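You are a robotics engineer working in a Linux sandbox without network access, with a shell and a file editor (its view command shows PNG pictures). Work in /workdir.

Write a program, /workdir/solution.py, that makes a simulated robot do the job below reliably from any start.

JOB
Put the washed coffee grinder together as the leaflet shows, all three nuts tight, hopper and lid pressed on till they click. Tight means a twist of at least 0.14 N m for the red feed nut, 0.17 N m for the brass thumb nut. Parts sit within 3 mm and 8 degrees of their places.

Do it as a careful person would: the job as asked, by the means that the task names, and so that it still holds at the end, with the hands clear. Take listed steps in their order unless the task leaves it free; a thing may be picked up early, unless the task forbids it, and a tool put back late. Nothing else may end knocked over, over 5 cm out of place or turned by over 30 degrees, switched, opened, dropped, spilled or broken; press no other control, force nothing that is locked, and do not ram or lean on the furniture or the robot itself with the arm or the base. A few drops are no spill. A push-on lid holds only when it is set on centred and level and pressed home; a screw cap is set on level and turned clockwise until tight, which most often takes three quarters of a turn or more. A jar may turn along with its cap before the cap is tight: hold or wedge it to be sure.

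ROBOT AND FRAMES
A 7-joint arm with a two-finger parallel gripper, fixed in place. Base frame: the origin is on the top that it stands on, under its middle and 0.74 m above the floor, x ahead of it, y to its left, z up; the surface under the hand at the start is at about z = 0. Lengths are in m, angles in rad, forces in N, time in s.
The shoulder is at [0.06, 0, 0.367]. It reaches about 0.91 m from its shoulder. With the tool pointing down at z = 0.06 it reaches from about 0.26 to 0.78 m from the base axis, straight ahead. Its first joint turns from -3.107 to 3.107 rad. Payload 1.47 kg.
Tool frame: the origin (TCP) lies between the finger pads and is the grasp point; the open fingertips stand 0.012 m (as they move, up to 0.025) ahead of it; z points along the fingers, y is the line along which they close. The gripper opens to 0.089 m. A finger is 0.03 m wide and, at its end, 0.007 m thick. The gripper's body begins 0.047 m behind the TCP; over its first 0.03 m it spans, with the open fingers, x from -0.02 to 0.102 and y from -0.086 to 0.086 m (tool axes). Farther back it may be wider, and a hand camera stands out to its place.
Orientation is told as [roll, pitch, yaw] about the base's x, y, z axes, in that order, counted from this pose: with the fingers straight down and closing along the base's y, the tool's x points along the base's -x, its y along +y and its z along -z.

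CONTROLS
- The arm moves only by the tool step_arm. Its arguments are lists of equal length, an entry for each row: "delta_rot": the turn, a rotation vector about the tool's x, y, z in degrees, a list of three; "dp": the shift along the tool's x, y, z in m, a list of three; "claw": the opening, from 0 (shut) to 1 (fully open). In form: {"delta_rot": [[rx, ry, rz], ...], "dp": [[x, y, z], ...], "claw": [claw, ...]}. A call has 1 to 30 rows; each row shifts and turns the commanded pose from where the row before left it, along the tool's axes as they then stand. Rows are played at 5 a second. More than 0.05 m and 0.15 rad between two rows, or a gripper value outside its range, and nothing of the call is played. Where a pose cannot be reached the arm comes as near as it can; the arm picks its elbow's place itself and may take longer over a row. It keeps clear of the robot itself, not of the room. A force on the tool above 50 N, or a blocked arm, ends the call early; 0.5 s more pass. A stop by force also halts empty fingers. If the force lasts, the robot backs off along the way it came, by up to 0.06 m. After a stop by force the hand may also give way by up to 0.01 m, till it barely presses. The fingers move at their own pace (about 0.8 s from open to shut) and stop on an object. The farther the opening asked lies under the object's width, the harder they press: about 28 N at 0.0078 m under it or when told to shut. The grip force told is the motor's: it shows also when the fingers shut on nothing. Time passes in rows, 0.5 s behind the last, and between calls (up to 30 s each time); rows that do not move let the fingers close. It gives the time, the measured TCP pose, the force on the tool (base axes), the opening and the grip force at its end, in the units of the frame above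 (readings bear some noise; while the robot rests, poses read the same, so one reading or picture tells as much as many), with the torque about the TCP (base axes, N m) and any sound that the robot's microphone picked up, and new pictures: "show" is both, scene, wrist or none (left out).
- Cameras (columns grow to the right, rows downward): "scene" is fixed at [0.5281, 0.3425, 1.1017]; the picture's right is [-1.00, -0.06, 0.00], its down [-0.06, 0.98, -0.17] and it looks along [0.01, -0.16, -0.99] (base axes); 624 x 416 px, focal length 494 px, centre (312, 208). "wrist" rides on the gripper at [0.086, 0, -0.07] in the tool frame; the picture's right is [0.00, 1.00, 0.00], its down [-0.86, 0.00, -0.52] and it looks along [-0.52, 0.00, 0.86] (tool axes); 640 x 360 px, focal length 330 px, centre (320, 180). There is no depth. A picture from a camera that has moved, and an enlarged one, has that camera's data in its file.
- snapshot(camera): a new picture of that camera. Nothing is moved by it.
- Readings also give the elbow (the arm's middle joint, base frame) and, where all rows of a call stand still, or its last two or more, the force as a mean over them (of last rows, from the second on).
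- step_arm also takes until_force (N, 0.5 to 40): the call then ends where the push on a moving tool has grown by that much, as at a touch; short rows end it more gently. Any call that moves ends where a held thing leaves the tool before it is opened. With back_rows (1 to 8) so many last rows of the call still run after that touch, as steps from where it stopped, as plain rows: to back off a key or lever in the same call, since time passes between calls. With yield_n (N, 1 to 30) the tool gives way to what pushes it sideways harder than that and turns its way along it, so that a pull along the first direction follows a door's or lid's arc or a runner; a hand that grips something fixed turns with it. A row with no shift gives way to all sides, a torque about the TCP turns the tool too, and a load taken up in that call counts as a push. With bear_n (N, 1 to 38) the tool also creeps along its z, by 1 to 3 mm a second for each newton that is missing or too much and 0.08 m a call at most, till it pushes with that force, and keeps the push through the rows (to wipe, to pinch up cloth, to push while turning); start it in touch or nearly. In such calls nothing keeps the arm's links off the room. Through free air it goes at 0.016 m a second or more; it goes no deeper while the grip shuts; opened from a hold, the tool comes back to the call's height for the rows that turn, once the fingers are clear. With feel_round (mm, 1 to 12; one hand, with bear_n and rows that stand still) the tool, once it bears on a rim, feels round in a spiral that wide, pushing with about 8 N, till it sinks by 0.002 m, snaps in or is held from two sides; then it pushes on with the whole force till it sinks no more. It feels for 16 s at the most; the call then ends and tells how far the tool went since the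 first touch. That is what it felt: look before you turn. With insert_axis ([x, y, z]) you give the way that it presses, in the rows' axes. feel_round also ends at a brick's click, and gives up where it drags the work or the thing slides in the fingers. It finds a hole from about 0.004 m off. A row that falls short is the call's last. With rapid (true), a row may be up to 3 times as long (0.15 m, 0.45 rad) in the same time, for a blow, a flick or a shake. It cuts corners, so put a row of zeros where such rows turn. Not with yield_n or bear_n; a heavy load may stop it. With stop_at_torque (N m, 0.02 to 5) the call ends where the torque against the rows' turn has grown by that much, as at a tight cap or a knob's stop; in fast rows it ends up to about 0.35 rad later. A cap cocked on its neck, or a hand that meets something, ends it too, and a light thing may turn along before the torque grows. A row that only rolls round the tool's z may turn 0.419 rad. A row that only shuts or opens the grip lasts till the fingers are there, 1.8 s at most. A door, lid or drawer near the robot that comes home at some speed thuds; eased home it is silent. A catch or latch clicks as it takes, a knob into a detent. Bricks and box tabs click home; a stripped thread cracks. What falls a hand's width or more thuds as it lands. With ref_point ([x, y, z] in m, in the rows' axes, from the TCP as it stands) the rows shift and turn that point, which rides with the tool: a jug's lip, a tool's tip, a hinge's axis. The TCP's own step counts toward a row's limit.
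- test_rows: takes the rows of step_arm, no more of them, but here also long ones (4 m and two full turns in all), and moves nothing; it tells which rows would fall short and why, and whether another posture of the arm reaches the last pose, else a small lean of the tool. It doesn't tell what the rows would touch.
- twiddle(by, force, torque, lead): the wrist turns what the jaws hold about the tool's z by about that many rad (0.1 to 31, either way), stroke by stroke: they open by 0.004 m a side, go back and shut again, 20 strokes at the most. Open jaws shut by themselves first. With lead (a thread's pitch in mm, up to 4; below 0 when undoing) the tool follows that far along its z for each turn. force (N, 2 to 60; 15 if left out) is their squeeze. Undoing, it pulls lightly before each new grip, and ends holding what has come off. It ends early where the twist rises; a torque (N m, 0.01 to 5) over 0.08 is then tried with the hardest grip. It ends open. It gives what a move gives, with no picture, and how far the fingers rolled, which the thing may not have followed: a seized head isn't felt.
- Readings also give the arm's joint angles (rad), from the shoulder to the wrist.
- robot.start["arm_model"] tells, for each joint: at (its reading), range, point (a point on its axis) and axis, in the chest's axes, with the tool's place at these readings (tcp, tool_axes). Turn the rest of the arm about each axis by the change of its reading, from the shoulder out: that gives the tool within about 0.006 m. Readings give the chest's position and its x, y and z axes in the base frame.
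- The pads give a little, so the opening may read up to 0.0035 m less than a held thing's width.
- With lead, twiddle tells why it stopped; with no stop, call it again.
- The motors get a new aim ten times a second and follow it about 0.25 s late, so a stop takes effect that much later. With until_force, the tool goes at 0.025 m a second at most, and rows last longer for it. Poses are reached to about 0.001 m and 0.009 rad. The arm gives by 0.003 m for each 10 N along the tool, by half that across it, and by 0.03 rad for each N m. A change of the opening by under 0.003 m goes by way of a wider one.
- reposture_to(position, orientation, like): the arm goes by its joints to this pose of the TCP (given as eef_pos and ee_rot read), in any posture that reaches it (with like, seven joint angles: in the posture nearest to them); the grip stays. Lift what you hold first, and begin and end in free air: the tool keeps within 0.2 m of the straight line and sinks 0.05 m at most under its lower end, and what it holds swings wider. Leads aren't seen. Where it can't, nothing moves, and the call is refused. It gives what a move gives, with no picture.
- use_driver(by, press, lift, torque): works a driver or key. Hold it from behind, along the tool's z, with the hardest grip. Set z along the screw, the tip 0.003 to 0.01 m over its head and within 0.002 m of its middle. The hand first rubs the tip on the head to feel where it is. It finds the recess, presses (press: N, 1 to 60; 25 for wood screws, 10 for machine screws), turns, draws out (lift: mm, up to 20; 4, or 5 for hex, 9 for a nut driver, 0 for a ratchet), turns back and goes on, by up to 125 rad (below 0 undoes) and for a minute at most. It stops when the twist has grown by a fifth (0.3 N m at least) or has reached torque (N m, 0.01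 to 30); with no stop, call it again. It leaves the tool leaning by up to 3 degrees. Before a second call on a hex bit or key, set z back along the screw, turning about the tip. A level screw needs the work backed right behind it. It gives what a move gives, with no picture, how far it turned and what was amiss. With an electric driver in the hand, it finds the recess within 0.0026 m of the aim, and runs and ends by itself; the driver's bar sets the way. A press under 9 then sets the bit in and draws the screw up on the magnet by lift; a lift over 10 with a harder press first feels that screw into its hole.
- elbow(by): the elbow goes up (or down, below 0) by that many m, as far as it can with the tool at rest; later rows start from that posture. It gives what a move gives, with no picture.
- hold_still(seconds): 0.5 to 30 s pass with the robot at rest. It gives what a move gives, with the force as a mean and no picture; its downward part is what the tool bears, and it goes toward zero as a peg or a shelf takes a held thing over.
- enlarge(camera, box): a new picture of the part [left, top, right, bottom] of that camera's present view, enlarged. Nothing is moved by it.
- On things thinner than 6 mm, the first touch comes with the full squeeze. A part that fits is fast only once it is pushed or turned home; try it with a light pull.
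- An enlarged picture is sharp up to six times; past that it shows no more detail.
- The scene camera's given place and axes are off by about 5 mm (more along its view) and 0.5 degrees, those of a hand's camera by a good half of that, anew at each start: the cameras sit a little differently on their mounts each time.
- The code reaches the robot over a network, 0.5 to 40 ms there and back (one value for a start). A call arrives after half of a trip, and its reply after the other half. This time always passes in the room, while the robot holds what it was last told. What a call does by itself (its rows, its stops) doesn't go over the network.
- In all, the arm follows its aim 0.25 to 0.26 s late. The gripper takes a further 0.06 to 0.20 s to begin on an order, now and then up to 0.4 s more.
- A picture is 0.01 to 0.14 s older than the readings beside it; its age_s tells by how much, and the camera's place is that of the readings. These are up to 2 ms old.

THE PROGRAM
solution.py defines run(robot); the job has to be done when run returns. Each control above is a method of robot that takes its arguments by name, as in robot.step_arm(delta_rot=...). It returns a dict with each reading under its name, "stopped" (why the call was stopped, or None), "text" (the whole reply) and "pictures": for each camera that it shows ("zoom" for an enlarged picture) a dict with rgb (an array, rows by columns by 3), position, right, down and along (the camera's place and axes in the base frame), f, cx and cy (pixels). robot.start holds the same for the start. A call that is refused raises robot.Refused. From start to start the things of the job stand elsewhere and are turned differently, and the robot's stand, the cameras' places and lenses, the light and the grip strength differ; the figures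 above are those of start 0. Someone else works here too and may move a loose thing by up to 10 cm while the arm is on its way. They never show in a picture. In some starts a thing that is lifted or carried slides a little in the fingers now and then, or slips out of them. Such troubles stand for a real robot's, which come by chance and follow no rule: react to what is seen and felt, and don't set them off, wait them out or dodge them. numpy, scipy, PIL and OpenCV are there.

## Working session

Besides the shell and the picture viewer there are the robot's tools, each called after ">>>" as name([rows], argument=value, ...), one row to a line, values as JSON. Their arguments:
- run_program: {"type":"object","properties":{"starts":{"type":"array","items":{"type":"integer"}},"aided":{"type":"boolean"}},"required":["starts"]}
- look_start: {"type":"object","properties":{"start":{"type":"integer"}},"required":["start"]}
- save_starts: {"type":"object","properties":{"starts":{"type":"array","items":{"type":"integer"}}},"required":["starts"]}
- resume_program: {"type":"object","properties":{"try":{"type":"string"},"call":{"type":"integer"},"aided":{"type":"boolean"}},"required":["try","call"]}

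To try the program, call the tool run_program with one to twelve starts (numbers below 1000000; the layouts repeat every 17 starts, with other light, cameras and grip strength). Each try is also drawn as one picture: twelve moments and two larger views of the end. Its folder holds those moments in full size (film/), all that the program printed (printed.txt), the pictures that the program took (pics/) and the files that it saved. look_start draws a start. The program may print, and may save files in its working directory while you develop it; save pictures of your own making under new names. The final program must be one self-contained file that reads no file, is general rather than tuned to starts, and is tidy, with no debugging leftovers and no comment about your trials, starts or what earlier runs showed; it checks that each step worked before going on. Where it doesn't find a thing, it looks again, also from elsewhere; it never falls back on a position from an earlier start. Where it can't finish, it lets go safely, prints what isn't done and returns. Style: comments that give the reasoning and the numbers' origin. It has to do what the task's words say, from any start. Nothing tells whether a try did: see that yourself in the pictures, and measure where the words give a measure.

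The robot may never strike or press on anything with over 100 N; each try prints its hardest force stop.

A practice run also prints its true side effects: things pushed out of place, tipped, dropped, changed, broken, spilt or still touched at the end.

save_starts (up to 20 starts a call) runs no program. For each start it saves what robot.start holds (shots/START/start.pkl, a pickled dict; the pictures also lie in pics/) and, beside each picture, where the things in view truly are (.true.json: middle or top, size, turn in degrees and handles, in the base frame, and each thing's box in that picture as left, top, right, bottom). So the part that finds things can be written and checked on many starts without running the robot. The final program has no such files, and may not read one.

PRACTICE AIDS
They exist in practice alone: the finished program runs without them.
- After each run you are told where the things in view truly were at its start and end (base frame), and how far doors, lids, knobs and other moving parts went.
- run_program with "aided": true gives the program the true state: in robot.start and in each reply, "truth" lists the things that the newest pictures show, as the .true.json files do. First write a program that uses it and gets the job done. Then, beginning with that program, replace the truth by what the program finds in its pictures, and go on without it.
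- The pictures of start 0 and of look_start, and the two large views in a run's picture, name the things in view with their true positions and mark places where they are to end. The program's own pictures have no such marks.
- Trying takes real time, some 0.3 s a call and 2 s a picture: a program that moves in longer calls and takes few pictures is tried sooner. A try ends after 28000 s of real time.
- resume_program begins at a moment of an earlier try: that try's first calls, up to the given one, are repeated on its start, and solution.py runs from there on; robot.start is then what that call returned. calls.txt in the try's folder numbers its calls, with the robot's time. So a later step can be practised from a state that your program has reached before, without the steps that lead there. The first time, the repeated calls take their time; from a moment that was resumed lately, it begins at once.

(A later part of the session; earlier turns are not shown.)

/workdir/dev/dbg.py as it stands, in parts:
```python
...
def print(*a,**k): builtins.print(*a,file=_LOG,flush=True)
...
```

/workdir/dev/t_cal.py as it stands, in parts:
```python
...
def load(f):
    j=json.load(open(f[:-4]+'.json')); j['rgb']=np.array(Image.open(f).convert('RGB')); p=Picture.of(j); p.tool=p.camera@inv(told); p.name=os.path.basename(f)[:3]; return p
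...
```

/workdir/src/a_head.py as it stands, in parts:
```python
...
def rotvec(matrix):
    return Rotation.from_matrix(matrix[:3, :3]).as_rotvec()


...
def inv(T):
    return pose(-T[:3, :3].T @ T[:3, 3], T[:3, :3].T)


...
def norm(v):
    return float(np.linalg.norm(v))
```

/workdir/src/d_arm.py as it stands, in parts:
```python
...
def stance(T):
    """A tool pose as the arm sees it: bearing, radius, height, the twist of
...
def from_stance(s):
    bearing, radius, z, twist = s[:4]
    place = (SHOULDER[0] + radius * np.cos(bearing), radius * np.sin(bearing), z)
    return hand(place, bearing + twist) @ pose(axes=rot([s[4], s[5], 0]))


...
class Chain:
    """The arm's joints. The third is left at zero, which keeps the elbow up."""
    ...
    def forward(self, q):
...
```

```bash
cd /workdir && export OMP_NUM_THREADS=1 && python3 - <<'E'
exec(open('/workdir/dev/common.py').read())
for s in (0,3,6,12,16):
    st=pickle.load(open(f'shots/{s}/start.pkl','rb')); C=Chain(st)
    print(s,st['chest position'],C.forward(np.zeros(7))[1].round(3).tolist())
# tool deviation in a joint-space interpolation between two swings
def solve(C,goal,sw):
    s=stance(goal); return C.solve(goal,np.array([s[0]-sw,0.3,sw,1.8,0,1,-s[3]]))
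for r,z in ((.21,.12),(.3,.2),(.45,.15),(.65,.12)):
    g=from_stance([0.3,r,z,0.5,0,0])
    for a,b in ((0,.5),(-.6,.3)):
        qa,qb=solve(C,g,a),solve(C,g,b); T=C.forward((qa+qb)/2)[0]
        print(r,z,a,b,((T-g)[:3,3]*1e3).round(1),np.degrees(norm(rotvec(inv(g)@T))).round(1))
E
grep -n "snapshot\|enlarge" runs/020_start0/calls.txt | awk -F: '$1>510 && $1<535' | cut -c1-120; ls runs/020_start0/pics | grep json | sed -n '95,112p' | tr '\n' ' '; grep "base \[" runs/020_start0/log.txt
```

```text
0 [-0.0001, -0.0, 0.3669] [[0.06, 0.0, 0.367], [0.06, 0.0, 0.367], [0.06, -0.0, 0.66], [0.113, -0.0, 0.66], [0.035, -0.0, 1.002], [0.035, -0.0, 1.002], [-0.041, 0.0, 1.099]]
3 [-0.0001, -0.0001, 0.3671] [[0.06, -0.0, 0.367], [0.06, -0.0, 0.367], [0.06, -0.0, 0.66], [0.112, -0.0, 0.66], [0.035, -0.0, 1.003], [0.035, -0.0, 1.003], [-0.041, -0.0, 1.1]]
6 [0.0, -0.0002, 0.3671] [[0.06, -0.0, 0.367], [0.06, -0.0, 0.367], [0.06, -0.0, 0.66], [0.112, -0.0, 0.66], [0.035, -0.0, 1.003], [0.035, -0.0, 1.003], [-0.041, -0.0, 1.1]]
12 [-0.0002, 0.0, 0.3669] [[0.06, 0.0, 0.367], [0.06, 0.0, 0.367], [0.06, 0.0, 0.66], [0.112, 0.0, 0.66], [0.035, 0.0, 1.002], [0.035, 0.0, 1.002], [-0.041, -0.0, 1.099]]
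16 [0.0001, -0.0001, 0.3671] [[0.06, -0.0, 0.367], [0.06, -0.0, 0.367], [0.06, -0.0, 0.66], [0.113, -0.0, 0.66], [0.035, -0.0, 1.003], [0.035, -0.0, 1.003], [-0.041, -0.0, 1.1]]
517:517 762.2 s snapshot
521:521 766.0 s snapshot
525:525 771.7 s snapshot
529:529 779.9 s snapshot
533:533 783.7 s enlarge
665_zoom.json 676_wrist.json 680_wrist.json 684_wrist.json 688_wrist.json 692_zoom.json 699_wrist.json 703_zoom.json 707_zoom.json 712_wrist.json 714_zoom.json 723_wrist.json 727_wrist.json 731_wrist.json 735_wrist.json 739_zoom.json 749_wrist.json 751_zoom.json    base [374.81  79.98  -0.  ] r[ 0.   -0.   90.48] parts 14
   base [369.66  75.53   0.  ] r[ 0.    0.   90.58] mount [ 0.73 -2.96  2.9 ] r[-0.46  0.03  0.05] [ 5.15  4.45 -0.  ]Traceback (most recent call last):
  File "<stdin>", line 11, in <module>
TypeError: unsupported operand type(s) for +: 'NoneType' and 'NoneType'
```

```bash
cd /workdir && export OMP_NUM_THREADS=1 && python3 - <<'E'
exec(open('/workdir/dev/common.py').read())
st=pickle.load(open(f'shots/12/start.pkl','rb')); C=Chain(st); print(C.range)
def solve(C,goal,sw):
    s=stance(goal); return C.solve(goal,np.array([s[0]-sw,0.3,sw,1.8,0,1,-s[3]]))
for r in (.18,.2,.22,.25):
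  for z in (.02,.12,.2,.3,.37):
    print(r,z,[None if (q:=solve(C,from_stance([0.3,r,z,tw,0,lean]),0)) is None else q[[1,3,5]].round(2).tolist() for tw,lean in((0,0),(-1.2,.2),(0,-.3))])
for r,z in ((.25,.12),(.3,.2),(.45,.15),(.65,.12)):
    g=from_stance([0.3,r,z,0.5,0,0])
    for a,b in ((0,.5),(-.6,.3)):
        qa,qb=solve(C,g,a),solve(C,g,b)
        if qa is None or qb is None: print(r,z,a,b,None); continue
        T=C.forward((qa+qb)/2)[0]
        print(r,z,a,b,((T-g)[:3,3]*1e3).round(1),np.degrees(norm(rotvec(inv(g)@T))).round(1),qa.round(2),qb.round(2))
E
```

```text
[[-3.054  3.054]
 [-2.025  2.059]
 [-3.054  3.054]
 [-0.052  3.159]
 [-3.054  3.054]
 [-1.658  3.107]
 [-3.054  3.054]]
0.18 0.02 [None, None, [0.33, 2.93, 0.18]]
0.18 0.12 [None, None, [-0.26, 3.0, 0.7]]
0.18 0.2 [None, None, [-0.6, 2.93, 1.11]]
0.18 0.3 [[-1.16, 2.91, 1.39], [-1.22, 2.95, 1.4], [-0.77, 2.72, 1.49]]
0.18 0.37 [[-1.11, 2.7, 1.56], [-1.17, 2.73, 1.56], [-0.79, 2.53, 1.7]]
0.2 0.02 [[0.4, 3.07, -0.33], None, [0.34, 2.87, 0.23]]
0.2 0.12 [None, None, [-0.19, 2.93, 0.69]]
0.2 0.2 [None, None, [-0.5, 2.87, 1.07]]
0.2 0.3 [[-1.04, 2.87, 1.31], [-1.11, 2.91, 1.31], [-0.68, 2.67, 1.45]]
0.2 0.37 [[-1.02, 2.67, 1.5], [-1.08, 2.71, 1.49], [-0.71, 2.49, 1.66]]
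0.22 0.02 [[0.39, 3.02, -0.27], None, [0.36, 2.81, 0.27]]
0.22 0.12 [None, None, [-0.12, 2.87, 0.7]]
0.22 0.2 [[-0.76, 3.05, 0.85], [-0.82, 3.1, 0.84], [-0.41, 2.81, 1.05]]
0.22 0.3 [[-0.94, 2.83, 1.25], [-1.0, 2.88, 1.24], [-0.6, 2.62, 1.42]]
0.22 0.37 [[-0.94, 2.63, 1.45], [-1.0, 2.68, 1.43], [-0.63, 2.44, 1.63]]
0.25 0.02 [[0.39, 2.93, -0.18], [0.4, 2.71, 0.19], [0.39, 2.71, 0.34]]
0.25 0.12 [[-0.22, 3.02, 0.34], [-0.23, 3.04, 0.32], [-0.03, 2.76, 0.71]]
0.25 0.2 [[-0.59, 2.96, 0.77], [-0.64, 3.01, 0.74], [-0.3, 2.71, 1.03]]
0.25 0.3 [[-0.79, 2.77, 1.17], [-0.85, 2.81, 1.14], [-0.48, 2.54, 1.38]]
0.25 0.37 [[-0.81, 2.58, 1.38], [-0.87, 2.62, 1.35], [-0.52, 2.37, 1.59]]
0.25 0.12 0 0.5 [1.1 0.2 1.6] 0.2 [ 0.3  -0.22  0.    3.02  0.    0.34 -0.5 ] [-0.1  -0.24  0.5   3.01  0.33  0.35 -0.72]
0.25 0.12 -0.6 0.3 [3.9 1.3 4.8] 0.5 [ 0.77 -0.25 -0.6   3.01 -0.4   0.36 -0.24] [ 0.06 -0.22  0.3   3.02  0.2   0.34 -0.63]
0.3 0.2 0 0.5 [0.9 0.6 3.5] 0.4 [ 0.3  -0.36  0.    2.81  0.    0.7  -0.5 ] [-0.16 -0.41  0.5   2.8   0.29  0.72 -0.72]
0.3 0.2 -0.6 0.3 [ 3.2  0.3 11.2] 1.2 [ 0.85 -0.43 -0.6   2.8  -0.36  0.74 -0.23] [ 0.02 -0.38  0.3   2.81  0.17  0.71 -0.63]
0.45 0.15 0 0.5 [-2.2 -0.8 -4. ] 0.7 [ 0.3   0.24  0.    2.32  0.    0.59 -0.5 ] [-0.21  0.27  0.5   2.31 -0.23  0.6  -0.33]
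0.45 0.15 -0.6 0.3 [ -7.3  -2.  -12.5] 2.1 [ 0.91  0.29 -0.6   2.31  0.29  0.61 -0.71] [-0.01  0.25  0.3   2.32 -0.13  0.59 -0.4 ]
0.65 0.12 0 0.5 [ -7.7   0.8 -11.3] 1.8 [ 0.3   0.86  0.    1.37  0.    0.91 -0.5 ] [-0.05  0.94  0.5   1.35 -0.49  0.97 -0.24]
0.65 0.12 -0.6 0.3 [-20.7 -12.5 -36. ] 5.7 [ 0.71  0.97 -0.6   1.35  0.59  1.   -0.8 ] [ 0.09  0.89  0.3   1.37 -0.29  0.93 -0.34]
```

```bash
cd /workdir && ls runs | tr '\n' ' '; echo; for d in runs/019* runs/021*; do echo == $d; grep -v "fit_mount\|hardest press\|stops so far" $d/log.txt | grep -n -i "hopper\|lid\|snap\|pop\|PULL" | cut -c1-170 | head -12; done; python3 - <<'E'
import pickle
L=pickle.load(open('/workdir/shots/0/start.pkl','rb')); print(L.keys())
E
grep -rho "'[a-z_ ]*mean[^']*'" runs/00[2-9]*/printed.txt runs/01*/printed.txt | sort | uniq -c | head; grep -rh "mean" runs/00[2-9]*/printed.txt runs/01*/printed.txt | head -3 | cut -c1-300
```

```text
002_start9 003_start0 004_start0 005_start15 005_start6 006_start0 006_start15 006_start6 007_start0 008_start1 008_start10 008_start11 008_start12 008_start13 008_start14 008_start16 008_start2 008_start3 008_start4 008_start7 008_start8 009_start0 010_start0 011_start0 012_start0 013_start0 013_start4 014_start0 014_start12 014_start4 015_start12 015_start4 016_start12 017_start12 018_start0 019_start12 020_start0 020_start12 020_start5 020_start8 021_start8 022_start4 022_start8 
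== runs/019_start12
6:grinder lid [0.17 0.17] (array([ 1.01,  0.2 ,  0.04, -1.01,  0.  , -0.2 ]), -1)
== runs/021_start8
dict_keys(['stopped', 'text', 'time_s', 'eef_pos', 'ee_rot', 'force', 'wrist_torque', 'width', 'gripper_force', 'joint angles', 'elbow', 'chest position', 'chest axes', 'pictures', 'arm_model'])
mean force: [-0.06, 0.12, -0.03]
mean force: [0.46, -0.98, 1.41]grep: runs/021_start8/log.txt: No such file or directory
```

```bash
cd /workdir && grep -rn -B1 -A1 "mean force" runs/00*/printed.txt runs/01*/printed.txt | head -8 | cut -c1-200; cat runs/021_start8/printed.txt | head -20 | cut -c1-200; grep -v "fit_mount\|hardest press\|stops so far" runs/020_start5/log.txt | grep -n "hopper\|lid\|snap\|pop\|PULL" | cut -c1-170 | head -14; tail -3 runs/020_start5/calls.txt
```

```text
runs/003_start0/printed.txt-53-force: [0.5, 0.1, 0.0]
runs/003_start0/printed.txt:54:mean force: [-0.06, 0.12, -0.03]
runs/003_start0/printed.txt-55-wrist_torque: [0.01, -0.02, 0.0]
--
runs/007_start0/printed.txt-31-force: [0.8, -1.0, 1.7]
runs/007_start0/printed.txt:32:mean force: [0.46, -0.98, 1.41]
runs/007_start0/printed.txt-33-wrist_torque: [0.12, 0.02, -0.04]
{'stopped': 'stopped in row 14: the arm was blocked (forearm on something outside); the commanded pose is now the measured one', 'eef_pos': [0.2394, -0.2376, 0.1328], 'ee_rot': [-0.005, 0.297, -2.669]
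175:   picked bean hopper t1327 wall 2097 #708 p [568.2 -50.1 155.4] err [-3.62  0.39  1.82] w 55.0 F [ 0.4 -0.5 -0.2] tw 0.1 lean 0.0 q7 0.4
180:     > t1338.6 z 189.7 w 55.0 stopped in row 6: touch {'heard': 'snap'}
182:   PULL free=False dz 0.0 t1340 [  0.48   0.51 127.66] r[ -0.06  -0.2  179.91] F [-0.5  0.5 -1.1]
187:fitted: bean hopper
189:   picked grinder lid t1364 wall 2164 #739 p [285.  144.6 128.3] err [ 0.78  0.83 -2.2 ] w 18.7 F [ 0.8  0.4 -1. ] tw -0.0 lean 0.0 q7 0.5
197:     > t1381.7 z 228.3 w 18.7 stopped in row 7: touch {'heard': 'snap, pop'}
199:   PULL free=True dz 6.4 t1385 [ -1.01  -0.66 195.39] r[ -0.31  -0.09 150.42] F [-0.9 -0.3 -1. ]
206:grinder lid: it does not click
209:grinder lid: the hand did not get there: stopped in row 13: the force on the tool passed its limit at 50 N (the readings are from after the stop); the commanded pose 
212:grinder lid: the hand did not get there: stopped in row 8: the force on the tool passed its limit at 52 N (the readings are from after the stop); the commanded pose i
215:grinder lid: the hand did not get there: stopped in row 8: the force on the tool passed its limit at 54 N (the readings are from after the stop); the commanded pose i
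218:grinder lid: the hand did not get there: stopped in row 8: the force on the tool passed its limit at 50 N (the readings are from after the stop); the commanded pose i
221:grinder lid: the hand did not get there: stopped in row 8: the force on the tool passed its limit at 50 N (the readings are from after the stop); the commanded pose i
224:grinder lid: the hand did not get there: it fell short
808 1452.2 s enlarge
809 1452.9 s test_rows
810 1455.0 s step_arm
```

```bash
cd /workdir && export OMP_NUM_THREADS=1 && head -c 900 runs/021_start8/printed.txt; echo; grep -v "fit_mount\|hardest press\|stops so far" runs/020_start5/log.txt | sed -n '186,206p' | cut -c1-170; sed -n '736,762p' runs/020_start5/calls.txt | tr '\n' ';'
```

```text
{'stopped': 'stopped in row 14: the arm was blocked (forearm on something outside); the commanded pose is now the measured one', 'eef_pos': [0.2394, -0.2376, 0.1328], 'ee_rot': [-0.005, 0.297, -2.669], 'joint angles': [0.201, -0.492, -1.499, 2.85, -0.49, 0.436, -1.292], 'elbow': [-0.0608, -0.0774, 0.6261]}

   put on t1344 wall 2141 #724 p [ 403.7 -268.5  246. ] err [ 1.2 -0.6 -0. ] w 62.2 F [-0.3  0.2  0.3] tw -0.1 lean 0.0 q7 0.3
fitted: bean hopper
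   fit85 measure share 0.98 delta [ 0.02 -0.   -0.  ] r[-0.  0. -0.] 
   picked grinder lid t1364 wall 2164 #739 p [285.  144.6 128.3] err [ 0.78  0.83 -2.2 ] w 18.7 F [ 0.8  0.4 -1. ] tw -0.0 lean 0.0 q7 0.5
   fit86 fit_base share 0.95 delta [ 0.09 -0.31 -0.  ] r[-0.    0.    0.04] 
   fit87 look_in_hand share 0.92 delta [-1.49 -0.16  0.31] r[-0.   -0.12  0.  ] 
   fit88 look_in_hand share 0.94 delta [-1.55 -0.15  0.37] r[ 0.   -0.15  0.  ] 
   fit89 look_in_hand share 0.91 delta [ 0.02 -0.01  0.01] r[-0.02 -0.04  0.  ] 
   over t1376 [ -0.38  -0.63 198.79] r[ -0.2    0.1  150.54] F [ 0.4 -0.6 -0.3]
   lowered t1378 [  0.    -0.14 190.19] r[ -0.31  -0.09 150.42] F [-1.  -0.1  1.8]
   lowered t1380 [ -0.06  -0.07 190.19] r[ -0.31  -0.09 150.42] F [-1.3  0.3  0.9]
     > t1381.7 z 228.3 w 18.7 stopped in row 7: touch {'heard': 'snap, pop'}
   lowered t1382 [ -0.49  -0.19 188.99] r[ -0.31  -0.09 150.42] F [-0.1 -0.6  1.3]
   PULL free=True dz 6.4 t1385 [ -1.01  -0.66 195.39] r[ -0.31  -0.09 150.42] F [-0.9 -0.3 -1. ]
   lowered t1387 [ -0.3   -0.55 188.99] r[ -0.31  -0.09 150.42] F [-0.1  0.5  0.3]
   back  t1387 [ -0.3   -0.55 188.99] r[ -0.31  -0.09 150.42] F [-0.1  0.5  0.3]
   lowered t1389 [ -1.09  -0.66 189.68] r[ -0.16  -0.05 150.42] F [-0.8 -0.3  1.4]
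   lowered t1391 [ -0.51  -0.61 189.59] r[ -0.31  -0.09 150.54] F [-0.3 -0.2  2.8]
   lowered t1394 [ -0.95  -0.67 189.48] r[ -0.16  -0.05 150.42] F [-0.9 -0.2  1.5]
   lowered t1397 [ -1.35  -0.45 188.68] r[  0.21   0.05 150.42] F [-0.3 -0.6  1.3]
grinder lid: it does not click
736 1360.0 s step_arm;737 1360.7 s step_arm;738 1362.4 s step_arm;739 1364.2 s step_arm;740 1368.5 s step_arm;741 1369.5 s hold_still;742 1369.5 s snapshot;743 1370.4 s step_arm;744 1371.4 s hold_still;745 1371.4 s enlarge;746 1373.2 s step_arm;747 1373.9 s step_arm;748 1374.6 s step_arm;749 1375.3 s step_arm;750 1376.0 s step_arm;751 1378.0 s step_arm;752 1379.8 s step_arm;753 1381.7 s step_arm;754 1384.8 s step_arm;755 1387.4 s step_arm;756 1389.0 s step_arm;757 1391.1 s step_arm;758 1393.7 s step_arm;759 1396.6 s step_arm;760 1397.9 s step_arm;761 1398.6 s step_arm;762 1399.6 s hold_still;
```

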